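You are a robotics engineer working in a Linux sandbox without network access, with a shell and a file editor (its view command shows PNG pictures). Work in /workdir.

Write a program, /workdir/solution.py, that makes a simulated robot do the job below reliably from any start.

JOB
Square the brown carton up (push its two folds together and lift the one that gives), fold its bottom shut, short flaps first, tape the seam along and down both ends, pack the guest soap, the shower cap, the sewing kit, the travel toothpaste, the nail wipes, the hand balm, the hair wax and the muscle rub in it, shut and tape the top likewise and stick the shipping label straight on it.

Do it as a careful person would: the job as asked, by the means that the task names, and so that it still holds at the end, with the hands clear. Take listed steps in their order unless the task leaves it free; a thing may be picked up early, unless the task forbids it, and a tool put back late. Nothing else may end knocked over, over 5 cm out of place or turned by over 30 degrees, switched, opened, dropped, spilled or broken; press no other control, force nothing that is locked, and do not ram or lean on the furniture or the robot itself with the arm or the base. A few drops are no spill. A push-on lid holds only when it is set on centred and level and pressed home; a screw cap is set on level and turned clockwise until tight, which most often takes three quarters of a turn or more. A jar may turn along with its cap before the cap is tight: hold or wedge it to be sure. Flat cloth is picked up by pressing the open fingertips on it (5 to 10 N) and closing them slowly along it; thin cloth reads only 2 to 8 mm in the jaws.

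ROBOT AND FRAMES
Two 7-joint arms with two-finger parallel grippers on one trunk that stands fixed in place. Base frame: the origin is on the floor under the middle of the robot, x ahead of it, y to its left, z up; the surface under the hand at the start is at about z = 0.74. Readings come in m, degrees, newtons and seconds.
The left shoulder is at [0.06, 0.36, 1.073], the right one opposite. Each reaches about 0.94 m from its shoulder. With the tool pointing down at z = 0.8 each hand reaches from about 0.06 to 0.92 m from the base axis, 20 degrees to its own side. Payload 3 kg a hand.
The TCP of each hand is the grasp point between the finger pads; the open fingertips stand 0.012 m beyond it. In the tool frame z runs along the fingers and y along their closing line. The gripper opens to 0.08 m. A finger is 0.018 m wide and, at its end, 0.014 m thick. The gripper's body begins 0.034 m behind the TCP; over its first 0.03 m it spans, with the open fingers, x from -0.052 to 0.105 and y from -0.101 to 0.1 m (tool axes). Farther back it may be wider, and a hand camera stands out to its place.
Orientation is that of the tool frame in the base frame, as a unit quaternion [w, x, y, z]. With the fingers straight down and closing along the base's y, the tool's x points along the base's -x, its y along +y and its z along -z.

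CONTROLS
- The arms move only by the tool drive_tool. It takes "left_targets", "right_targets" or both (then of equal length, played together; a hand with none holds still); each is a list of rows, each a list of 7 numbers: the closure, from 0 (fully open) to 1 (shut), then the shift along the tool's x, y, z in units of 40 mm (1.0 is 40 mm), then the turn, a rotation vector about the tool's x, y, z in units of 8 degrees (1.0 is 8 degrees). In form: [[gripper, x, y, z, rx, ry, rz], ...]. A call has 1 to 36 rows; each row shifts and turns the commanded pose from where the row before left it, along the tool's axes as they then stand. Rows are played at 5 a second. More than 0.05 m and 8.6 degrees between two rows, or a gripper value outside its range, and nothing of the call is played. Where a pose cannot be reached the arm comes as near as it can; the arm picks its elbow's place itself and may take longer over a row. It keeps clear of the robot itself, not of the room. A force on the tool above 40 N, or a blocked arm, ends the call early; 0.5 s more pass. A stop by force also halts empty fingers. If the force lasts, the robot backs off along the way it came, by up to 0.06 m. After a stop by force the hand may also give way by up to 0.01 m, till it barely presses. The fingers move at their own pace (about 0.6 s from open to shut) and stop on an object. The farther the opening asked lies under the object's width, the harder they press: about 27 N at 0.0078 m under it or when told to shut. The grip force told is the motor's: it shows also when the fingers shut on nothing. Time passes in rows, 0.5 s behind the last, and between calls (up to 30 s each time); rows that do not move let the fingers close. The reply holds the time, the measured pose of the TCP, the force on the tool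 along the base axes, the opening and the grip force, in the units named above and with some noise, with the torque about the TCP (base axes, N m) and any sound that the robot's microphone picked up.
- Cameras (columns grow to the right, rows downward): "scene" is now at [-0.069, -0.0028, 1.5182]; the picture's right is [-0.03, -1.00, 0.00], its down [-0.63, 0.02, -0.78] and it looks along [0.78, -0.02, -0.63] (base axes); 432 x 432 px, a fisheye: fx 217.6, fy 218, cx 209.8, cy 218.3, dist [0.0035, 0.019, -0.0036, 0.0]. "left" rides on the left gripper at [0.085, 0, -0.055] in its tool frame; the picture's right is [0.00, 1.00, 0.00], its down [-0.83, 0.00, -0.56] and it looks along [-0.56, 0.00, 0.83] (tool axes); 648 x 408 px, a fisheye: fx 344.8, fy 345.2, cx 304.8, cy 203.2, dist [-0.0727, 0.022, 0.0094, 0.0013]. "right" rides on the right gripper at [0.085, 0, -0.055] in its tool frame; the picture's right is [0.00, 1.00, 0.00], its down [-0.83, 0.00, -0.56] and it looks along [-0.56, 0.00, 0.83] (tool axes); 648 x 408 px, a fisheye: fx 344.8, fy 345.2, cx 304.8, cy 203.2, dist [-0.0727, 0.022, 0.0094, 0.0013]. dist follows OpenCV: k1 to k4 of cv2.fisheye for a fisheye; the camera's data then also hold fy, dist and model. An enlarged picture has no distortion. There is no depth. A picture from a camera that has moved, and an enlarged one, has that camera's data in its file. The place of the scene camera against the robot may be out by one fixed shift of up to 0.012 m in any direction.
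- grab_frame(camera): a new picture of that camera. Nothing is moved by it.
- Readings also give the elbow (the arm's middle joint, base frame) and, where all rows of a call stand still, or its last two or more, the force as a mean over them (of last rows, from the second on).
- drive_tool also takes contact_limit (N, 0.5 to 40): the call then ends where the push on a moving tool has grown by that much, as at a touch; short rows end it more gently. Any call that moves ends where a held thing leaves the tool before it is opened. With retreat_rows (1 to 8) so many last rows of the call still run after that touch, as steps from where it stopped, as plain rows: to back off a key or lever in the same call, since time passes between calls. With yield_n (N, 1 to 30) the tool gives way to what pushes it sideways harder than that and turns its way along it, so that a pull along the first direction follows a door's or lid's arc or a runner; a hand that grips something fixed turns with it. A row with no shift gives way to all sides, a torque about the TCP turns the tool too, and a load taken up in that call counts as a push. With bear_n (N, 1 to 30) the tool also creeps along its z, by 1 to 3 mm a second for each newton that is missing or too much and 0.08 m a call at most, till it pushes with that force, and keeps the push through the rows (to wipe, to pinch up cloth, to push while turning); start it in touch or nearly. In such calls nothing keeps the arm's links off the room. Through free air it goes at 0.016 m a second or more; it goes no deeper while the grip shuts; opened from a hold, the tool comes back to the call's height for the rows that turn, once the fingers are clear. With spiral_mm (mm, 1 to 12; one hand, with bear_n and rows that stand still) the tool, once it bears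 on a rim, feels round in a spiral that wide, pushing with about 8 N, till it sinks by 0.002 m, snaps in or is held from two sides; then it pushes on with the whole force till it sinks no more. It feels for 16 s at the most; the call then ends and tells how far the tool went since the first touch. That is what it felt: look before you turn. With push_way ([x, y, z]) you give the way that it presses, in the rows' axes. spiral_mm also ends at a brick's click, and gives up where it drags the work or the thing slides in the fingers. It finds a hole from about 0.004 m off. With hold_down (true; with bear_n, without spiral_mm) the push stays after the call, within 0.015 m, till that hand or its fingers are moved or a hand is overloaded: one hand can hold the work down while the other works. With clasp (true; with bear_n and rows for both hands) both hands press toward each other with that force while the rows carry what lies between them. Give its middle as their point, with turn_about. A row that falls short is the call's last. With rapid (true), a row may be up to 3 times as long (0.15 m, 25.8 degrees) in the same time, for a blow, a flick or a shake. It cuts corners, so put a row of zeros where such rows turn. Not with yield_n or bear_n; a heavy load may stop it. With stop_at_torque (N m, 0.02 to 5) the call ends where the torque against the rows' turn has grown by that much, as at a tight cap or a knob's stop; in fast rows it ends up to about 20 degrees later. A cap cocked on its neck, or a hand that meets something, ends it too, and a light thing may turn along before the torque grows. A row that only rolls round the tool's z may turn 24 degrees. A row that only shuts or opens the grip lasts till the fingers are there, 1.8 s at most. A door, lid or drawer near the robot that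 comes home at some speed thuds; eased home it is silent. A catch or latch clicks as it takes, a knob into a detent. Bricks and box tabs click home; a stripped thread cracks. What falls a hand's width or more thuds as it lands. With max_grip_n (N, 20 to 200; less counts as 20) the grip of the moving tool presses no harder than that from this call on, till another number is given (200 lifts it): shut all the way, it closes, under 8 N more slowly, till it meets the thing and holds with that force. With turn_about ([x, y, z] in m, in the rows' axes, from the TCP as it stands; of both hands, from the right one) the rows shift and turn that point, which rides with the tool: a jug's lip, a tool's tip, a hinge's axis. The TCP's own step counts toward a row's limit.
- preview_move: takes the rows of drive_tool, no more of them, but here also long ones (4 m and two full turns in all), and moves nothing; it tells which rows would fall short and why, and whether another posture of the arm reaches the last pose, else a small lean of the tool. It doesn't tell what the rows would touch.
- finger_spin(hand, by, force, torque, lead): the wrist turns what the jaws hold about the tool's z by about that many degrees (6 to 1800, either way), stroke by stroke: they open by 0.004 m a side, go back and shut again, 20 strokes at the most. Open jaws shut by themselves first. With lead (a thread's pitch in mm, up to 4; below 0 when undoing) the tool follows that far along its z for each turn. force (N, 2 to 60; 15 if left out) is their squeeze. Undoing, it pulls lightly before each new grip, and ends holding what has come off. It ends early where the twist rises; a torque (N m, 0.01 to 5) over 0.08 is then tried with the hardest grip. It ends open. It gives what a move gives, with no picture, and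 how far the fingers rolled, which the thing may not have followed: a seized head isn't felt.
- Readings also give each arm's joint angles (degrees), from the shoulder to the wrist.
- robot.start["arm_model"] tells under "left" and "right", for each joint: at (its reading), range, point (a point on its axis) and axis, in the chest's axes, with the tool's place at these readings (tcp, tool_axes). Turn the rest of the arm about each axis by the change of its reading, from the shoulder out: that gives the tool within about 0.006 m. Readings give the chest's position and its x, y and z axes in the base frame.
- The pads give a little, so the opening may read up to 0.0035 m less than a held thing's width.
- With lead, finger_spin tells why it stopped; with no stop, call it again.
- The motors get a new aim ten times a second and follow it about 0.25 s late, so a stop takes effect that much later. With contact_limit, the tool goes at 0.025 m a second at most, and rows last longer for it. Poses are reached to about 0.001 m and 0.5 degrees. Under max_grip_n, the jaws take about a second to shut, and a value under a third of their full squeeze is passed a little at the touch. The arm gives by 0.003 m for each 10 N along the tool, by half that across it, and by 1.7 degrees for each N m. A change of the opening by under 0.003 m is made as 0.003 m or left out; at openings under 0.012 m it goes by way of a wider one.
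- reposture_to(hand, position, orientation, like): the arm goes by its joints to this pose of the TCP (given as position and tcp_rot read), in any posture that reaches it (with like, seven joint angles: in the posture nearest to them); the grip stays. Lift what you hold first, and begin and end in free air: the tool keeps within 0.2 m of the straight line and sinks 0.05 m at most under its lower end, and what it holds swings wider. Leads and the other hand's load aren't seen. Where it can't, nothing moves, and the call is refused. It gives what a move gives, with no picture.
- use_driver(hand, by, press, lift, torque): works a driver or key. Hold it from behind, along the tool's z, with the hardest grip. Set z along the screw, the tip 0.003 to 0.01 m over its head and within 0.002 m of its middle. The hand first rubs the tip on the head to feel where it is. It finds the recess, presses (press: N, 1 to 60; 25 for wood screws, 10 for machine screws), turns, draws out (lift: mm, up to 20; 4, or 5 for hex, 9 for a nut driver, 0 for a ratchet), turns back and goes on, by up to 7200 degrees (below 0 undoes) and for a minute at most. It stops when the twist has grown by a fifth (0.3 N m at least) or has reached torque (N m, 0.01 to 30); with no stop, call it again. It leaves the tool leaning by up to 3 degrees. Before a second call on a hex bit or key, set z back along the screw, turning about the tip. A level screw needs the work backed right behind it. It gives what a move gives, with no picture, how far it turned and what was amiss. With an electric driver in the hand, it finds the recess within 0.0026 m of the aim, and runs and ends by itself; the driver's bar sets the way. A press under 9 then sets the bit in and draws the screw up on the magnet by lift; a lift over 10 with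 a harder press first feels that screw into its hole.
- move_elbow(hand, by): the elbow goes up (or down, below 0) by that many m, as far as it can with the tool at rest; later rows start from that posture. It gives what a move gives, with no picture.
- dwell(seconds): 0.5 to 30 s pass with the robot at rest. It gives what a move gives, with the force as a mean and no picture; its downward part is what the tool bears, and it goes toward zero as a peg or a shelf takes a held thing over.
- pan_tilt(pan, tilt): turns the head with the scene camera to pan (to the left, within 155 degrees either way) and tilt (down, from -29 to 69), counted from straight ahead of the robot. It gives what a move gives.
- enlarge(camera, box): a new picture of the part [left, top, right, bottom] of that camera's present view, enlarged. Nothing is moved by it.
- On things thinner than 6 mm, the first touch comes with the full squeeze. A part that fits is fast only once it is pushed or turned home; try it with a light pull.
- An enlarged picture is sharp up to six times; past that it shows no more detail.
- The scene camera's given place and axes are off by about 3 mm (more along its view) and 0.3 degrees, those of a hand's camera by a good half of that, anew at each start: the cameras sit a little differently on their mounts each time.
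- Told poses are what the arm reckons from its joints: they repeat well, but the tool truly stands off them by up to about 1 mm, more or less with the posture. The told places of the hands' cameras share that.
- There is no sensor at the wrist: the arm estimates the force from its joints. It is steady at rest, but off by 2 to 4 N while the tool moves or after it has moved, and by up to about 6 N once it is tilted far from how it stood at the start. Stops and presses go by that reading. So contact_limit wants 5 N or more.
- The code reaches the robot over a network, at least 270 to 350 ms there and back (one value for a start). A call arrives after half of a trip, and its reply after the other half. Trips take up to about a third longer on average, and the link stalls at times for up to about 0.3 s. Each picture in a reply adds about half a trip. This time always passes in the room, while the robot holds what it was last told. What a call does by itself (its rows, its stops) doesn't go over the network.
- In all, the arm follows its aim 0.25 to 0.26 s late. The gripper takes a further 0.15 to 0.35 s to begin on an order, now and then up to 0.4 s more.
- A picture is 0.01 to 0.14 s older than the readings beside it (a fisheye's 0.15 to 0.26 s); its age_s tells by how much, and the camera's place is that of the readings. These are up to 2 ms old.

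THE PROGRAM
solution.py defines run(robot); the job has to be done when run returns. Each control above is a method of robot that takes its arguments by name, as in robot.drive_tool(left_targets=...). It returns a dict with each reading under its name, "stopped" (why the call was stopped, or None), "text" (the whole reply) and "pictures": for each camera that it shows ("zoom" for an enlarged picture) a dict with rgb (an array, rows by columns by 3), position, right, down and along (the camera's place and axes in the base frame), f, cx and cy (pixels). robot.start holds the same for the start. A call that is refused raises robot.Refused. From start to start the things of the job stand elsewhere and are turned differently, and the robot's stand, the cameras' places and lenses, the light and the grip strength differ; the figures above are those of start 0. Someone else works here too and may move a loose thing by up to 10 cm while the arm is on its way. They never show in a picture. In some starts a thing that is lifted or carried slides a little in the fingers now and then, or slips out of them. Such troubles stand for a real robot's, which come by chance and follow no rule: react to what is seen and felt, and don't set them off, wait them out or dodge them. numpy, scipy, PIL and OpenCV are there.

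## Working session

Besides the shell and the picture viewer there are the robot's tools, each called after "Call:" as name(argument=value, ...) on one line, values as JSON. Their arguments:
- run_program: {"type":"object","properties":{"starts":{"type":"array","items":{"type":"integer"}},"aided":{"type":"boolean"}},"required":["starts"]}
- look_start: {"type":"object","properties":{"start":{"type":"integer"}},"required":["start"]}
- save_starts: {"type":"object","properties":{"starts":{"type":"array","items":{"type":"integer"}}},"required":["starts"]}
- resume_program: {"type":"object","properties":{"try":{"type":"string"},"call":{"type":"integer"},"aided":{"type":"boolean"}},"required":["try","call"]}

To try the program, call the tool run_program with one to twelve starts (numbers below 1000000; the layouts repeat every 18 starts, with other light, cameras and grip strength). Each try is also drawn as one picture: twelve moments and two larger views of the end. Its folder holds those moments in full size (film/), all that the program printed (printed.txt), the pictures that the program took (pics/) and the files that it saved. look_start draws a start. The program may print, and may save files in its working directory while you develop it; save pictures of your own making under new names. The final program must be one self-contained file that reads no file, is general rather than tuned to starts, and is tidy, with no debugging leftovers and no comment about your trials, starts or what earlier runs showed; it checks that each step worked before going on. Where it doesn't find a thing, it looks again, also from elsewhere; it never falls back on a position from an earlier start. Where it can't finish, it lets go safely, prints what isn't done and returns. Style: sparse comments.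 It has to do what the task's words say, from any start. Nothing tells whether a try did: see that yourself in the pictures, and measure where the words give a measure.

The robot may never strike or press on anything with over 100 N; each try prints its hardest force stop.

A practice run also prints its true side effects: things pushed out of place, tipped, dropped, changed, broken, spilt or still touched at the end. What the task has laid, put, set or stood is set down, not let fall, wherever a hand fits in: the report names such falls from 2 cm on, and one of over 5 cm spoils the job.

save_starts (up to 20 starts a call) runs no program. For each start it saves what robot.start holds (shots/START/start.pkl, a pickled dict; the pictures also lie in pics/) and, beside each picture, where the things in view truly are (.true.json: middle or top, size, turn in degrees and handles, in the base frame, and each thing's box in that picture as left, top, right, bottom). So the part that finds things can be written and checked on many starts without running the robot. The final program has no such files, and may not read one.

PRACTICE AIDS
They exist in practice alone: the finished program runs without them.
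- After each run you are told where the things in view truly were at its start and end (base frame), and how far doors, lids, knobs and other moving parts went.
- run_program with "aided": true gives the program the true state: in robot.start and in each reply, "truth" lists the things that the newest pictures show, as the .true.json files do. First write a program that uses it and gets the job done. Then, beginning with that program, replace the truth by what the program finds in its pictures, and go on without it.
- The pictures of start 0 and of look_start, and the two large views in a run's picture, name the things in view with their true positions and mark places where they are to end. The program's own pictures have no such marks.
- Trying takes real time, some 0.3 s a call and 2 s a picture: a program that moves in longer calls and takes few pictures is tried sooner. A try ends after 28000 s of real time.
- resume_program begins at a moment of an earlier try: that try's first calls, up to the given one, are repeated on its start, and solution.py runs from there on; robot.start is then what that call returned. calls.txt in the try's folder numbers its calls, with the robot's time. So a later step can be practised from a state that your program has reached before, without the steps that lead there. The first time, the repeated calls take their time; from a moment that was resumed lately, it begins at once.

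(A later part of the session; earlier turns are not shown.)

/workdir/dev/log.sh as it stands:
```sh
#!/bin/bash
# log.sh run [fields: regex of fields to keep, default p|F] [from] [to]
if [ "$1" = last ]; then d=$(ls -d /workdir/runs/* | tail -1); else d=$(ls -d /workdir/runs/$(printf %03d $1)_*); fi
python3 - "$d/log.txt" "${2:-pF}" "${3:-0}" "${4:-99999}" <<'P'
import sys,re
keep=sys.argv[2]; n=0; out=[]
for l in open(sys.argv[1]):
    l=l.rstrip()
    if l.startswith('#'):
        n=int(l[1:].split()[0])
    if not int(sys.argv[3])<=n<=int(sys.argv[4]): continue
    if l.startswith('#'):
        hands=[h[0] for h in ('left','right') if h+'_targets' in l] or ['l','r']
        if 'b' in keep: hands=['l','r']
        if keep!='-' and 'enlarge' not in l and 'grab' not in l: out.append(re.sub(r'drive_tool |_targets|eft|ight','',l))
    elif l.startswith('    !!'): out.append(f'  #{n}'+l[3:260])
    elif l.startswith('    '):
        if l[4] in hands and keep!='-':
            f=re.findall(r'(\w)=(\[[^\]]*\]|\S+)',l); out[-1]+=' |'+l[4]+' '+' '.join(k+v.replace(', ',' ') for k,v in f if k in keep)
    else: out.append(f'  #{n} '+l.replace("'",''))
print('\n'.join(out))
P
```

Call:
run_program(starts=[17], aided=true)

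```text
start 17: the program ran to its end; ended at 53 s after 26 calls; force stops 1, the hardest at 40 N; side effects: none; picture: runs/011_start17/film.png
truly, at the start (base frame, m): brown carton middle [0.705, 0.035, 0.742], turned -90.0 degrees; guest soap middle [0.786, 0.293, 0.753], turned 46.0 degrees; brown carton inside top [0.66, 0.035, 0.818], turned -90.0 degrees; shower cap middle [0.806, 0.185, 0.752], turned -95.0 degrees; sewing kit middle [0.642, 0.292, 0.751], turned -176.0 degrees; travel toothpaste middle [0.894, 0.299, 0.753], turned -99.0 degrees; nail wipes middle [0.886, 0.202, 0.755], turned 52.0 degrees; hand balm middle [0.763, 0.405, 0.758], turned -5.0 degrees; hair wax middle [0.552, 0.387, 0.758], turned 160.0 degrees; muscle rub middle [0.693, 0.42, 0.758], turned 9.0 degrees; shipping label middle [0.795, -0.455, 0.815], turned -90.0 degrees; brown carton back bottom flap middle [0.616, -0.115, 0.751], turned to 0.0 degrees (shut 90.0, open 0.0); brown carton front bottom flap middle [0.616, 0.035, 0.742], turned to 0.0 degrees (shut 90.0, open 0.0); brown carton left bottom flap middle [0.62, 0.07, 0.748], turned to 0.0 degrees (shut 90.0, open 0.0); brown carton back wall middle [0.705, -0.115, 0.751], turned to 178.0 degrees (shut 90.0, open 0.0); brown carton left wall middle [0.705, 0.07, 0.748], turned to 2.0 degrees (shut 90.0, open 0.0)
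truly, at the end (base frame, m): brown carton middle [0.646, 0.019, 0.742], turned -90.0 degrees; guest soap middle [0.786, 0.293, 0.753], turned 46.0 degrees; brown carton inside top [0.601, 0.019, 0.818], turned -90.0 degrees; shower cap middle [0.806, 0.185, 0.752], turned -95.0 degrees; sewing kit middle [0.642, 0.292, 0.751], turned -176.0 degrees; travel toothpaste middle [0.894, 0.299, 0.753], turned -99.0 degrees; nail wipes middle [0.886, 0.202, 0.755], turned 52.0 degrees; hand balm middle [0.763, 0.405, 0.758], turned -5.0 degrees; hair wax middle [0.552, 0.387, 0.758], turned 160.0 degrees; muscle rub middle [0.693, 0.42, 0.758], turned 9.0 degrees; shipping label middle [0.795, -0.455, 0.815], turned -90.0 degrees; brown carton left wall middle [0.646, 0.054, 0.751], turned to 4.0 degrees (shut 90.0, open 0.0); brown carton back wall middle [0.645, -0.131, 0.756], turned to 176.0 degrees (shut 90.0, open 0.0); brown carton left bottom flap middle [0.561, 0.054, 0.751], turned to 0.0 degrees (shut 90.0, open 0.0); brown carton left top flap middle [0.73, 0.054, 0.751], turned to 0.0 degrees (shut 90.0, open 0.0); brown carton back bottom flap middle [0.557, -0.131, 0.756], turned to 0.0 degrees (shut 90.0, open 0.0)
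truly, parts that move: brown carton back bottom flap turns from 90 (shut) to 0 (open) degrees: 0 at the start, 0 to 0 on the way, 0 at the end; brown carton front bottom flap turns from 90 (shut) to 0 (open) degrees: 0 at the start, 0 to 0 on the way, 0 at the end; brown carton left bottom flap turns from 90 (shut) to 0 (open) degrees: 0 at the start, 0 to 0 on the way, 0 at the end; brown carton back wall turns from 90 (shut) to 0 (open) degrees: 178 at the start, 140.1 to 178 on the way, 176 at the end; brown carton left wall turns from 90 (shut) to 0 (open) degrees: 2 at the start, 2 to 39.9 on the way, 4 at the end; brown carton left top flap turns from 90 (shut) to 0 (open) degrees: 0 at the start, 0 to 0 on the way, 0 at the end; brown carton back top flap turns from 90 (shut) to 0 (open) degrees: 0 at the start, 0 to 0 on the way, 0 at the end; brown carton right bottom flap turns from 90 (shut) to 0 (open) degrees: 0 at the start, -0.1 to 0 on the way, -0.1 at the end
```

```bash
cd /workdir; dev/log.sh last F | sed -e 's/, red tape gun.*//' -e 's/[a-z]* [a-z]* flap: -\?0.[01],\? \?//g'; python3 dev/show.py last 4 300
```

```text
#1 t=3.1 l=12 r=12 |l F[-0.6 -1.8 1.3] |r F[0.4 0.0 -1.1]
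#2 t=4.8 l=4 r=4 |l F[-0.4 -0.6 4.3] |r F[-0.1 -0.3 5.8]
#3 t=6.7 l=5 r=5 |l F[0.3 0.3 3.4] |r F[1.9 0.5 4.2]
#4 t=7.9 l=1 r=1 |l F[-0.5 0.9 1.8] |r F[-0.8 0.9 -0.9]
#5 t=9.9 l=2 r=2 |l F[-0.3 0.7 1.8] |r F[0.7 -0.1 -2.0]
#6 t=12.8 l=6 r=6 |l F[1.3 -0.2 3.3] |r F[-1.3 -0.4 -1.9]
#7 t=14.9 l=6 r=6 |l F[0.4 31.0 7.0] |r F[-1.5 -32.0 0.2]
#8 t=19.8 l=20 r=20 |l F[1.9 3.9 3.9] |r F[-1.6 -6.3 0.8]
  #9 >> parts {left wall: 35.1, back wall: 144.9, } {brown carton: ([0.645, 0.038, 0.742], -90.0, 0)}
#10 t=21.7 l=9 r=9 |l F[-0.5 3.9 3.8] |r F[-0.7 -2.5 -0.2]
  #10 !! stopped in row 3 (left hand): the force on the tool passed its limit at 40 N (the readings are from after the stop); the commanded pose is now the measured one
  #11 >> parts {left wall: 39.9, right wall: 39.9, } {brown carton: ([0.645, 0.025, 0.745], -90.0, 1)}
#12 t=25.1 r=10 |r F[0.7 2.9 -0.6]
#13 t=26.9 l=1 |l F[-0.3 -0.1 -0.3]
  #14 >> parts {left wall: 7.2, } {brown carton: ([0.645, 0.019, 0.742], -90.0, 0)
  #14 >> CHECKPOINT rest1 call 14
#15 t=29.5 l=5 r=5 |l F[1.4 1.7 1.8] |r F[0.2 0.7 -1.2]
#16 t=31.0 l=3 r=3 |l F[-1.0 3.1 16.6] |r F[-0.2 -3.5 -1.2]
#17 t=36.7 l=24 r=24 |l F[1.7 1.3 2.2] |r F[0.0 0.6 -1.4]
  #18 >> parts {left wall: 4.0, back wall: 176.0, } {brown carton: ([0.646, 0.019, 0.742], -90.0, 0)}
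#19 t=40.0 l=9 r=9 |l F[1.5 0.1 2.5] |r F[0.3 0.4 -1.3]
  #20 >> parts {left wall: 4.0, back wall: 176.0, } {brown carton: ([0.646, 0.019, 0.742], -90.0, 0)}
#21 t=43.0 l=8 r=8 |l F[1.3 1.6 2.1] |r F[-0.5 -0.2 -0.7]
#22 t=44.2 l=1 r=1 |l F[1.5 1.5 3.0] |r F[1.1 0.5 -0.9]
  #23 >> parts {left wall: 4.0, back wall: 176.0, } {brown carton: ([0.646, 0.019, 0.742], -90.0, 0)}
#24 t=50.6 dwell seconds=5 |l F[1.4 1.1 2.7] |r F[0.9 0.5 -1.0]
  #25 >> parts {left wall: 4.0, back wall: 176.0, } {brown carton: ([0.646, 0.019, 0.742], -90.0, 0)}
#26 t=52.6 dwell seconds=0.5 |l F[1.4 1.2 2.5] |r F[1.0 0.6 -1.1]
  #26 >> CHECKPOINT rest2 call 26
/workdir/runs/011_start17 7
```

View /tmp/a.png

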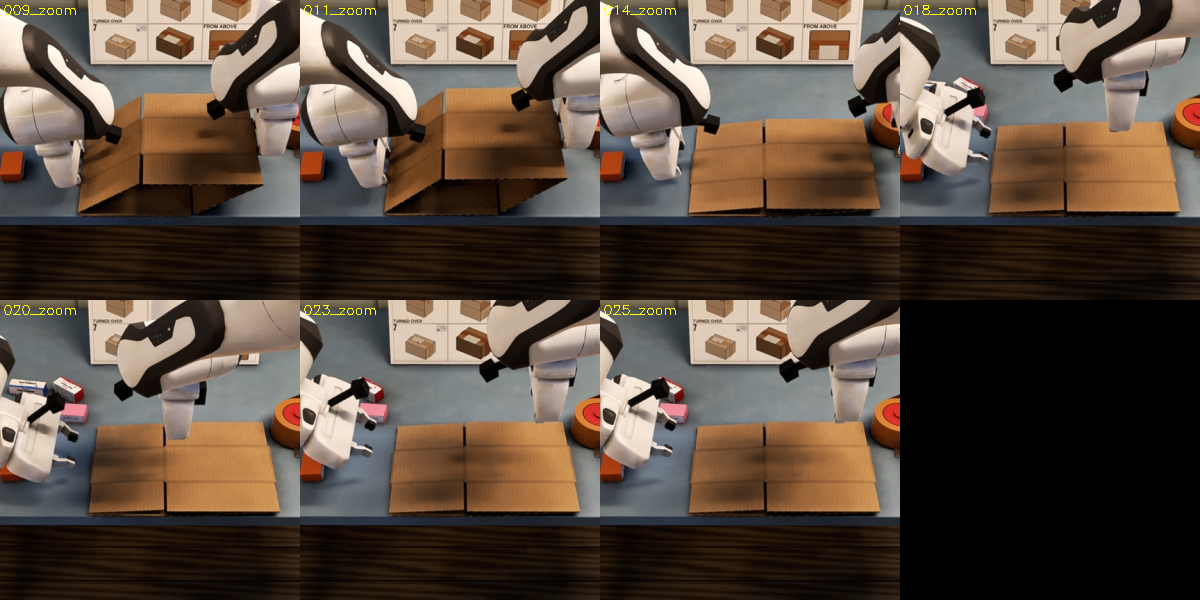

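```bash
cd /workdir; ls; ls dev runs; cat dev/core.py; cat dev/dbg.py; cat dev/e3.py; cat dev/mk.sh dev/log.sh dev/show.py
```

```text
__pycache__
dev
pics
runs
shots
solution.py
start0
dev:
base.py
core.py
dbg.py
e1.py
e2.py
e3.py
handview.py
kin.py
log.sh
mk.sh
mont.py
ortho.py
show.py

runs:
002_start0
003_start0
004_start16
005_start0
006_start0
007_start17
008_start17
009_start17
010_start17
011_start17
import numpy as np
import cv2
from scipy.spatial.transform import Rotation

HANDS = ('left', 'right')
UP = np.array([0., 0., 1.])
DOWN = np.diag([-1., 1., -1., 1.])
TIP = 0.012


def unit(v):
    v = np.asarray(v, float)
    return v / np.linalg.norm(v, axis=-1, keepdims=True)


def shift(x, y=None, z=None):
    T = np.eye(4)
    T[:3, 3] = x if y is None else (x, y, z)
    return T


def turn(axis, degrees):
    if isinstance(axis, str):
        axis = np.eye(3)['xyz'.index(axis)]
    T = np.eye(4)
    T[:3, :3] = Rotation.from_rotvec(unit(axis) * np.radians(degrees)).as_matrix()
    return T


def apply(T, points):
    return np.asarray(points, float) @ T[:3, :3].T + T[:3, 3]


def inverse(T):
    out = np.eye(4)
    out[:3, :3] = T[:3, :3].T
    out[:3, 3] = -T[:3, :3].T @ T[:3, 3]
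    return out


def rotvec(T):
    return Rotation.from_matrix(T[:3, :3]).as_rotvec()


def apart(A, B):
    D = inverse(A) @ B
    return np.linalg.norm(D[:3, 3]), np.degrees(np.linalg.norm(rotvec(D)))


def blend(A, B, s):
    T = np.eye(4)
    T[:3, :3] = A[:3, :3] @ Rotation.from_rotvec(rotvec(inverse(A) @ B) * s).as_matrix()
    T[:3, 3] = A[:3, 3] + (B[:3, 3] - A[:3, 3]) * s
    return T


def tool(point, heading=0., lean=0., roll=0.):
    """Tool pose: fingers down, then leaning so that they point toward `heading`; the camera is on the
    side that faces away from the heading, or wherever `roll` about the fingers puts it."""
    return shift(point) @ turn('z', heading) @ turn('y', -lean) @ DOWN @ turn('z', roll)


def project(pic, points):
    d = np.asarray(points, float) - pic['position']
    x, y, z = d @ pic['right'], d @ pic['down'], d @ pic['along']
    if pic.get('model') == 'fisheye':
        r = np.hypot(x, y) + 1e-12
        t, k = np.arctan2(r, z), pic['dist']
        s = t * (1 + k[0] * t ** 2 + k[1] * t ** 4 + k[2] * t ** 6 + k[3] * t ** 8) / r
    else:
        s = 1 / np.maximum(z, 1e-6)
    return np.stack([pic['cx'] + pic['f'] * x * s, pic['cy'] + pic.get('fy', pic['f']) * y * s], -1)


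def rays(pic, uv):
    uv = np.asarray(uv, float)
    x, y = (uv[..., 0] - pic['cx']) / pic['f'], (uv[..., 1] - pic['cy']) / pic.get('fy', pic['f'])
    z = np.ones_like(x)
    if pic.get('model') == 'fisheye':
        r, k = np.hypot(x, y) + 1e-12, pic['dist']
        t = r.copy()
        for _ in range(6):
            t = t - (t * (1 + k[0] * t ** 2 + k[1] * t ** 4 + k[2] * t ** 6 + k[3] * t ** 8) - r) / (
                1 + 3 * k[0] * t ** 2 + 5 * k[1] * t ** 4 + 7 * k[2] * t ** 6 + 9 * k[3] * t ** 8)
        x, y, z = x / r * np.sin(t), y / r * np.sin(t), np.cos(t)
    return unit(x[..., None] * pic['right'] + y[..., None] * pic['down'] + z[..., None] * pic['along'])


def on_plane(pic, uv, z):
    d = rays(pic, uv)
    return pic['position'] + d * ((z - pic['position'][2]) / d[..., 2])[..., None]


class Arms:
    def __init__(self, robot):
        self.robot = robot
        self.now = robot.start
        self.aim = {h: self.pose(h) for h in HANDS}
        self.opening = {h: self.now[h + '_width'] for h in HANDS}

    def pose(self, hand):
        w, x, y, z = self.now[hand + '_tcp_rot']
        T = shift(self.now[hand + '_position'])
        T[:3, :3] = Rotation.from_quat([x, y, z, w]).as_matrix()
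        return T

    def force(self, hand):
        return np.array(self.now[hand + '_force'])

    def width(self, hand):
        return self.now[hand + '_width']

    def go(self, left=None, right=None, speed=0.2, spin=40., rest=0, open_left=None, open_right=None, **options):
        """Drives the hands through their poses (one, or a list), in step with each other."""
        paths = {h: (p if isinstance(p, list) else [p]) for h, p in zip(HANDS, (left, right)) if p is not None}
        for h, w in zip(HANDS, (open_left, open_right)):
            if w is not None:
                self.opening[h] = w
                paths.setdefault(h, [self.aim[h]])
        legs = max(len(p) for p in paths.values())
        paths = {h: [self.aim[h]] + p + [p[-1]] * (legs - len(p)) for h, p in paths.items()}
        cost = [max(max(d / speed, a / spin) * 5 for d, a in (apart(p[i], p[i + 1]) for p in paths.values())) + 1e-9
                for i in range(legs)]
        marks = np.concatenate([[0], np.cumsum([c if c < 2 else np.ceil(c) for c in cost])])
        steps = np.interp(np.linspace(0, marks[-1], int(np.ceil(marks[-1])) + 1)[1:], marks, np.arange(legs + 1))
        steps = list(steps) + [legs] * rest
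        for first in range(0, len(steps), 36):
            rows = {}
            for h, p in paths.items():
                rows[h + '_targets'] = []
                for s in steps[first:first + 36]:
                    i = min(int(s), legs - 1)
                    T = blend(p[i], p[i + 1], s - i)
                    D = inverse(self.aim[h]) @ T
                    row = [np.clip(1 - self.opening[h] / 0.08, 0, 1), *(D[:3, 3] / 0.04), *(np.degrees(rotvec(D)) / 8)]
                    rows[h + '_targets'].append([round(float(v), 5) for v in row])
                    self.aim[h] = T
            self.now = self.robot.drive_tool(**rows, **options)
            if self.now['stopped']:
                for h in paths:
                    self.aim[h] = self.pose(h)
                break
        return self.now['stopped']

    def look(self, camera):
        return self.robot.grab_frame(camera=camera)['pictures'][camera]

    def zoom(self, camera, pic, point, half):
        height, width = pic['rgb'].shape[:2]
        u, v = project(pic, point)
        u, v = int(np.clip(u, half, width - half)), int(np.clip(v, half, height - half))
        return self.robot.enlarge(camera=camera, box=[u - half, v - half, u + half, v + half])['pictures']['zoom']


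import pickle, time, os, sys
np.set_printoptions(precision=4, suppress=True, linewidth=200)
class Spy:
    """development wrapper: logs every call, keeps the truth"""
    def __init__(s, robot):
        s._r = robot; s.start = robot.start; s.Refused = robot.Refused; s.n = 0; s.truth = {}; s.log = open('log.txt', 'w'); s.t0 = time.time(); s.t = 0
        s._take(robot.start)
    def _take(s, o):
        t = o.get('truth')
        if t:
            s.fresh = {x['name']: x for x in (t['things'] if isinstance(t, dict) else t)}
            s.truth.update(s.fresh)
    def __getattr__(s, name):
        f = getattr(s._r, name)
        def call(**kw):
            o = f(**kw); s.n += 1
            if o.get('pictures'):
                s._take(o)
                for c, p in o['pictures'].items():
                    os.makedirs('p', exist_ok=True)
                    pickle.dump(dict(p, truth=getattr(s, 'fresh', None)), open(f'p/{s.n:03d}_{c}.pkl', 'wb'))
            s.t = o.get('t', s.t)
            line = f"#{s.n} t={s.t} {name} " + ' '.join(f"{k}={len(v) if 'targets' in k else v}" for k, v in kw.items())
            if 'left_position' in o:
                for h in HANDS:
                    w_, x_, y_, z_ = o[h+'_tcp_rot']; Z = Rotation.from_quat([x_, y_, z_, w_]).as_matrix()[:, 2]
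                    line += f"\n    {h[0]} p={o[h+'_position']} z={np.round(Z,2).tolist()} F={o[h+'_force']} M={o[h+'_ft_torque']} w={o[h+'_width']} g={o[h+'_gripper_force']} q={o[h+'_joint angles']}"
                known = ('stops so far', 't:', 'left_', 'right_', 'chest', 'head', 'left joints', 'right joints')
                extra = [l for l in o['text'].split('\n') if not l.startswith(known)]
                if extra or o['stopped']: line += f"\n    !! " + ' | '.join(extra)
            s.log.write(line + '\n'); s.log.flush()
            return o
        return call
    def say(s, *a):
        s.log.write('>> ' + ' '.join(str(x) for x in a) + '\n'); s.log.flush()
    def parts(s):
        s.say('parts', {k.replace('brown carton ', ''): v['now'] for k, v in s.fresh.items() if 'now' in v}, {k: (v.get('centre'), v.get('yaw'), v.get('tilt')) for k, v in s.fresh.items() if k in ('brown carton', 'red tape gun')})
def snap(a, P=(0.68, -0.03, 0.82), half=60):
    pic = dict(position=np.array([-0.069, -0.0028, 1.5182]), right=np.array([-0.029, -0.9996, 0]), down=np.array([-0.6294, 0.0183, -0.7769]), along=np.array([0.7766, -0.0225, -0.6296]), f=217.6, cx=209.8, cy=218.3, model='fisheye', dist=[0.0035, 0.019, -0.0036, 0], rgb=np.zeros((432, 432, 3)))
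    z = a.zoom('scene', a.robot.start.get('pictures', {}).get('scene', pic), P, half); a.robot.parts(); return z

def save(a, name, **state):
    pickle.dump(dict(aim=a.aim, opening=a.opening, **state), open(name + '.pkl', 'wb')); a.robot.say('CHECKPOINT', name, 'call', a.robot.n)
def load(a, path):
    s = pickle.load(open(path, 'rb')); a.aim = s['aim']; a.opening = s['opening']; return s
A, B, TH = 0.22, 0.15, 0.0035
def run(robot):
    r = Spy(robot); a = Arms(r)
    def drag(x, z): return tool([x, 0.035 + 0.09, z], 90), tool([x, 0.035 - 0.2, z], -90)
    a.go(*drag(.705, .775), open_left=.06, open_right=.06)
    a.go(*drag(.705, .7615), speed=.03, rest=1)
    a.go(*drag(.645, .7615), speed=.08, rest=1)
    a.go(*drag(.645, .78))
    C = shift(0.645, 0.036, 0.74)
    yl = 0.11; yr = -0.26
    L = lambda y, z, lean=10: C @ tool([0, y, z], 90, -lean) @ shift(-0.009, 0, -TIP)
    R = lambda y, z, lean=8: C @ tool([0, y, z], -90, lean) @ shift(-0.009, 0, -TIP)
    a.go(L(yl + .006, .03), R(yr - .006, .03), open_left=0.06, open_right=0.06)
    a.go(L(yl + .006, .0035), R(yr - .006, .002), speed=.03, rest=1)
    a.go(L(yl - .016, .0035), R(yr + .016, .002), speed=.03, rest=2)
    def arc(t, sq=0.002):
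        u = np.radians(t); s = -0.002 * np.clip(t - 35, 0, 40); lean = max(10, t - 31)
        return L(yl + s - sq + .002 + TH * np.sin(u) * (t > 30), .0005 + .018 * np.sin(np.radians(lean)), lean), R(s - 0.11 - 0.15 * np.cos(u) + sq, 0.15 * np.sin(u) - .004, 8 * np.clip((40 - t) / 30, 0, 1))
    def follow(ps, **k): a.go([p[0] for p in ps], [p[1] for p in ps], **k)
    follow([arc(t, q) for t, q in ((6, .016), (10, .014), (15, .010), (20, .007), (30, .004), (35, .003))], speed=.03, rest=2); snap(a, (0.62, 0, .80))
    follow([arc(t) for t in np.linspace(40, 78, 8)], speed=.06, rest=2); snap(a, (0.62, 0, .80))
    lf = a.aim['left']
    a.go(right=[shift(0, -.08 + .002 * np.clip(t - 35, 0, 40), 0) @ arc(t)[1] for t in np.linspace(75, 38, 6)], speed=.08)
    a.go(left=shift(0, .01, .02) @ lf); snap(a, (0.62, 0, .80))
    save(a, 'rest1')
    th = r.truth['brown carton left wall']['now']; c = r.truth['brown carton']['centre']; C = shift(c[0], c[1], 0.74)
    def arc2(t, gap=0, s=.066):
        u = np.radians(t); lean = np.interp(t, (45, 120), (45, 60)); m = np.interp(t, (70, 120), (0, -.01))
        return L(m + yl - s * np.cos(u) + (TH + gap) * np.sin(u), TH + s * np.sin(u) + (TH + gap) * np.cos(u), lean), R(m - 0.11 - 0.15 * np.cos(u) - gap - TH * np.sin(u) * np.clip((t - 30) / 60, 0, 1), 0.15 * np.sin(u) - .006, 0)
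    a.go(*arc2(th, .012), speed=.1); a.go(*arc2(th), speed=.03)
    follow([arc2(t, -.001) for t in np.linspace(th, 90, 8)], speed=.06, rest=2); snap(a, (0.62, 0, .80))
    follow([arc2(t, -.001) for t in np.linspace(90, 120, 6)], speed=.06, rest=2); snap(a, (0.62, 0, .80))
    follow([arc2(t, .001) for t in np.linspace(120, 85, 6)], speed=.06)
    a.go(shift(0, .03, .02) @ a.aim['left'], shift(0, -.03, .02) @ a.aim['right']); snap(a, (0.62, 0, .80))
    r.dwell(seconds=5); snap(a, (0.62, 0, .80))
    r.dwell(seconds=.5)
    save(a, 'rest2', truth=r.truth)
#!/bin/bash
cd /workdir/dev; cat core.py dbg.py "$@" > ../solution.py; python3 -m py_compile ../solution.py
#!/bin/bash
# log.sh run [fields: regex of fields to keep, default p|F] [from] [to]
if [ "$1" = last ]; then d=$(ls -d /workdir/runs/* | tail -1); else d=$(ls -d /workdir/runs/$(printf %03d $1)_*); fi
python3 - "$d/log.txt" "${2:-pF}" "${3:-0}" "${4:-99999}" <<'P'
import sys,re
keep=sys.argv[2]; n=0; out=[]
for l in open(sys.argv[1]):
    l=l.rstrip()
    if l.startswith('#'):
        n=int(l[1:].split()[0])
    if not int(sys.argv[3])<=n<=int(sys.argv[4]): continue
    if l.startswith('#'):
        hands=[h[0] for h in ('left','right') if h+'_targets' in l] or ['l','r']
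        if 'b' in keep: hands=['l','r']
        if keep!='-' and 'enlarge' not in l and 'grab' not in l: out.append(re.sub(r'drive_tool |_targets|eft|ight','',l))
    elif l.startswith('    !!'): out.append(f'  #{n}'+l[3:260])
    elif l.startswith('    '):
        if l[4] in hands and keep!='-':
            f=re.findall(r'(\w)=(\[[^\]]*\]|\S+)',l); out[-1]+=' |'+l[4]+' '+' '.join(k+v.replace(', ',' ') for k,v in f if k in keep)
    else: out.append(f'  #{n} '+l.replace("'",''))
print('\n'.join(out))
P
import sys, cv2, numpy as np, glob, os, pickle
# show.py run cols scale pattern-or-numbers...   -> /tmp/a.png
run=sys.argv[1]
d=sorted(glob.glob('/workdir/runs/*'))[-1] if run=='last' else glob.glob(f'/workdir/runs/{int(run):03d}_*')[0]
cols=int(sys.argv[2]); size=int(sys.argv[3])
fs=[]
for pat in sys.argv[4:] or ['*']:
    if pat.isdigit(): fs+=sorted(glob.glob(f'{d}/p/{int(pat):03d}_*.pkl'))
    elif '-' in pat and pat.replace('-','').isdigit():
        lo,hi=map(int,pat.split('-')); fs+=[f for f in sorted(glob.glob(f'{d}/p/*.pkl')) if lo<=int(os.path.basename(f)[:3])<=hi]
    else: fs+=sorted(glob.glob(f'{d}/p/*{pat}*.pkl'))
if os.path.exists('/tmp/a.png'): os.remove('/tmp/a.png')
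ims=[]
for f in fs:
    p=pickle.load(open(f,'rb')); im=p['rgb'][...,::-1].copy()
    if p['down'][2]>0.05: im=cv2.rotate(im,cv2.ROTATE_180)
    s=size/im.shape[1]
    im=cv2.resize(im,None,fx=s,fy=s,interpolation=cv2.INTER_AREA if s<1 else cv2.INTER_CUBIC)
    cv2.putText(im,os.path.basename(f)[:-4],(3,14),0,0.45,(0,255,255),1); ims.append(im)
rows=[]
for i in range(0,len(ims),cols):
    h=max(m.shape[0] for m in ims[i:i+cols]); R=np.zeros((h,size*cols,3),np.uint8)
    for k,m in enumerate(ims[i:i+cols]): R[:m.shape[0],k*size:k*size+m.shape[1]]=m[:,:size]
    rows.append(R)
cv2.imwrite('/tmp/a.png',np.vstack(rows)); print(d,len(ims))
```

```bash
cd /workdir; dev/log.sh 11 pFzM 0 99 | tail -40; cat runs/011_start17/calls.txt | tail -20; ls runs/011_start17; python3 dev/show.py 11 3 432
```

```text
#1 t=3.1 l=12 r=12 |l p[0.7051 0.125 0.7751] z[-0.01 0.0 -1.0] F[-0.6 -1.8 1.3] M[0.08 -0.22 0.01] |r p[0.7053 -0.1654 0.7745] z[-0.0 0.0 -1.0] F[0.4 0.0 -1.1] M[0.0 -0.02 -0.01]
#2 t=4.8 l=4 r=4 |l p[0.7051 0.1252 0.7626] z[-0.0 0.0 -1.0] F[-0.4 -0.6 4.3] M[-0.04 -0.09 0.25] |r p[0.7057 -0.1649 0.7639] z[0.0 0.0 -1.0] F[-0.1 -0.3 5.8] M[-0.08 0.14 0.11]
#3 t=6.7 l=5 r=5 |l p[0.645 0.1252 0.7616] z[0.0 -0.0 -1.0] F[0.3 0.3 3.4] M[0.05 0.11 0.07] |r p[0.646 -0.1649 0.7643] z[0.0 0.0 -1.0] F[1.9 0.5 4.2] M[-0.11 0.14 0.06]
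#4 t=7.9 l=1 r=1 |l p[0.6453 0.1254 0.7794] z[0.0 -0.0 -1.0] F[-0.5 0.9 1.8] M[-0.15 0.03 0.24] |r p[0.6444 -0.165 0.7794] z[0.0 0.0 -1.0] F[-0.8 0.9 -0.9] M[-0.08 -0.12 -0.03]
#5 t=9.9 l=2 r=2 |l p[0.6457 0.162 0.7795] z[0.0 -0.17 -0.99] F[-0.3 0.7 1.8] M[-0.08 0.04 0.24] |r p[0.645 -0.2381 0.7821] z[0.0 -0.14 -0.99] F[0.7 -0.1 -2.0] M[-0.01 0.12 0.04]
#6 t=12.8 l=6 r=6 |l p[0.6457 0.1618 0.7537] z[0.0 -0.17 -0.99] F[1.3 -0.2 3.3] M[0.02 -0.01 0.27] |r p[0.6446 -0.2374 0.7548] z[0.0 -0.14 -0.99] F[-1.3 -0.4 -1.9] M[0.02 -0.18 -0.05]
#7 t=14.9 l=6 r=6 |l p[0.6478 0.1564 0.7538] z[0.0 -0.16 -0.99] F[0.4 31.0 7.0] M[0.29 0.08 -0.1] |r p[0.646 -0.2318 0.7545] z[0.0 -0.15 -0.99] F[-1.5 -32.0 0.2] M[-0.15 -0.21 0.5]
#8 t=19.8 l=20 r=20 |l p[0.6461 0.1591 0.7539] z[0.0 -0.17 -0.98] F[1.9 3.9 3.9] M[0.03 0.01 0.28] |r p[0.6459 -0.2058 0.835] z[-0.0 -0.03 -1.0] F[-1.6 -6.3 0.8] M[0.06 0.01 0.03]
  #9 >> parts {left wall: 35.1, left top flap: 0.0, left bottom flap: 0.0, back wall: 144.9, right bottom flap: 0.0} {brown carton: ([0.645, 0.038, 0.742], -90.0, 0)}
#10 t=21.7 l=9 r=9 |l p[0.6462 0.1467 0.7543] z[0.0 -0.22 -0.98] F[-0.5 3.9 3.8] M[0.03 -0.21 0.12] |r p[0.6452 -0.2099 0.8524] z[-0.0 -0.0 -1.0] F[-0.7 -2.5 -0.2] M[-0.13 -0.04 -0.13]
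  #10 !! stopped in row 3 (left hand): the force on the tool passed its limit at 40 N (the readings are from after the stop); the commanded pose is now the measured one
  #11 >> parts {left wall: 39.9, right wall: 39.9, left top flap: 0.0, left bottom flap: 0.0, right bottom flap: 0.0} {brown carton: ([0.645, 0.025, 0.745], -90.0, 1)}
#12 t=25.1 r=10 |r p[0.6446 -0.2781 0.8398] z[-0.0 -0.01 -1.0] F[0.7 2.9 -0.6] M[-0.25 0.14 0.02]
#13 t=26.9 l=1 |l p[0.6464 0.1568 0.7749] z[0.0 -0.23 -0.97] F[-0.3 -0.1 -0.3] M[-0.04 -0.19 0.04]
  #14 >> parts {left wall: 7.2, left top flap: 0.0, left bottom flap: 0.0, right bottom flap: -0.1} {brown carton: ([0.645, 0.019, 0.742], -90.0, 0), red tape gun: ([0.719, -0.321, 0.769], 2.0, 0)}
  #14 >> CHECKPOINT rest1 call 14
#15 t=29.5 l=5 r=5 |l p[0.6461 0.0807 0.7699] z[-0.01 -0.71 -0.7] F[1.4 1.7 1.8] M[0.15 -0.1 0.04] |r p[0.6448 -0.2599 0.7644] z[0.0 0.0 -1.0] F[0.2 0.7 -1.2] M[-0.07 0.06 -0.03]
#16 t=31.0 l=3 r=3 |l p[0.6464 0.0789 0.7637] z[-0.0 -0.71 -0.7] F[-1.0 3.1 16.6] M[0.29 0.01 0.11] |r p[0.6445 -0.2501 0.7647] z[0.0 -0.0 -1.0] F[-0.2 -3.5 -1.2] M[-0.12 -0.14 0.14]
#17 t=36.7 l=24 r=24 |l p[0.6453 0.142 0.8096] z[0.0 -0.81 -0.58] F[1.7 1.3 2.2] M[0.19 -0.02 -0.04] |r p[0.6445 -0.1058 0.8954] z[0.0 0.0 -1.0] F[0.0 0.6 -1.4] M[-0.08 -0.03 0.03]
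  #18 >> parts {left wall: 4.0, left bottom flap: 0.0, left top flap: 0.0, back wall: 176.0, front bottom flap: 0.0} {brown carton: ([0.646, 0.019, 0.742], -90.0, 0)}
#19 t=40.0 l=9 r=9 |l p[0.6454 0.1688 0.7981] z[-0.0 -0.87 -0.5] F[1.5 0.1 2.5] M[0.36 -0.13 0.02] |r p[0.6447 -0.0367 0.876] z[0.0 0.0 -1.0] F[0.3 0.4 -1.3] M[-0.03 -0.04 0.02]
  #20 >> parts {left wall: 4.0, left bottom flap: 0.0, left top flap: 0.0, back wall: 176.0, front bottom flap: 0.0} {brown carton: ([0.646, 0.019, 0.742], -90.0, 0)}
#21 t=43.0 l=8 r=8 |l p[0.6453 0.1397 0.8102] z[0.0 -0.81 -0.59] F[1.3 1.6 2.1] M[0.05 0.04 0.08] |r p[0.6447 -0.1195 0.8956] z[0.0 0.0 -1.0] F[-0.5 -0.2 -0.7] M[0.06 -0.18 -0.08]
#22 t=44.2 l=1 r=1 |l p[0.6446 0.1695 0.83] z[0.0 -0.8 -0.6] F[1.5 1.5 3.0] M[0.07 0.05 0.08] |r p[0.6443 -0.1499 0.9156] z[0.0 -0.0 -1.0] F[1.1 0.5 -0.9] M[-0.06 0.07 -0.08]
  #23 >> parts {left wall: 4.0, back wall: 176.0, left bottom flap: 0.0, left top flap: 0.0, back bottom flap: 0.0} {brown carton: ([0.646, 0.019, 0.742], -90.0, 0)}
#24 t=50.6 dwell seconds=5 |l p[0.6449 0.1693 0.8299] z[0.0 -0.8 -0.6] F[1.4 1.1 2.7] M[0.08 -0.01 0.16] |r p[0.645 -0.1498 0.9153] z[-0.0 -0.0 -1.0] F[0.9 0.5 -1.0] M[-0.1 0.11 -0.08]
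  #25 >> parts {left wall: 4.0, back wall: 176.0, left bottom flap: 0.0, left top flap: 0.0, back bottom flap: 0.0} {brown carton: ([0.646, 0.019, 0.742], -90.0, 0)}
#26 t=52.6 dwell seconds=0.5 |l p[0.6449 0.1693 0.8298] z[0.0 -0.8 -0.6] F[1.4 1.2 2.5] M[0.06 -0.01 0.15] |r p[0.645 -0.1498 0.9153] z[-0.0 -0.0 -1.0] F[1.0 0.6 -1.1] M[-0.11 0.09 -0.07]
  #26 >> CHECKPOINT rest2 call 26
7 14.9 s drive_tool
8 19.8 s drive_tool
9 20.1 s enlarge
10 21.7 s drive_tool
11 22.1 s enlarge
12 25.1 s drive_tool
13 26.9 s drive_tool
14 27.3 s enlarge
15 29.5 s drive_tool
16 31.0 s drive_tool
17 36.7 s drive_tool
18 37.1 s enlarge
19 40.0 s drive_tool
20 40.3 s enlarge
21 43.0 s drive_tool
22 44.2 s drive_tool
23 44.6 s enlarge
24 50.6 s dwell
25 51.0 s enlarge
26 52.6 s dwell
calls.txt
film
film.png
log.txt
p
pics
printed.txt
rest1.pkl
rest2.pkl
solution.py
/workdir/runs/011_start17 7
```

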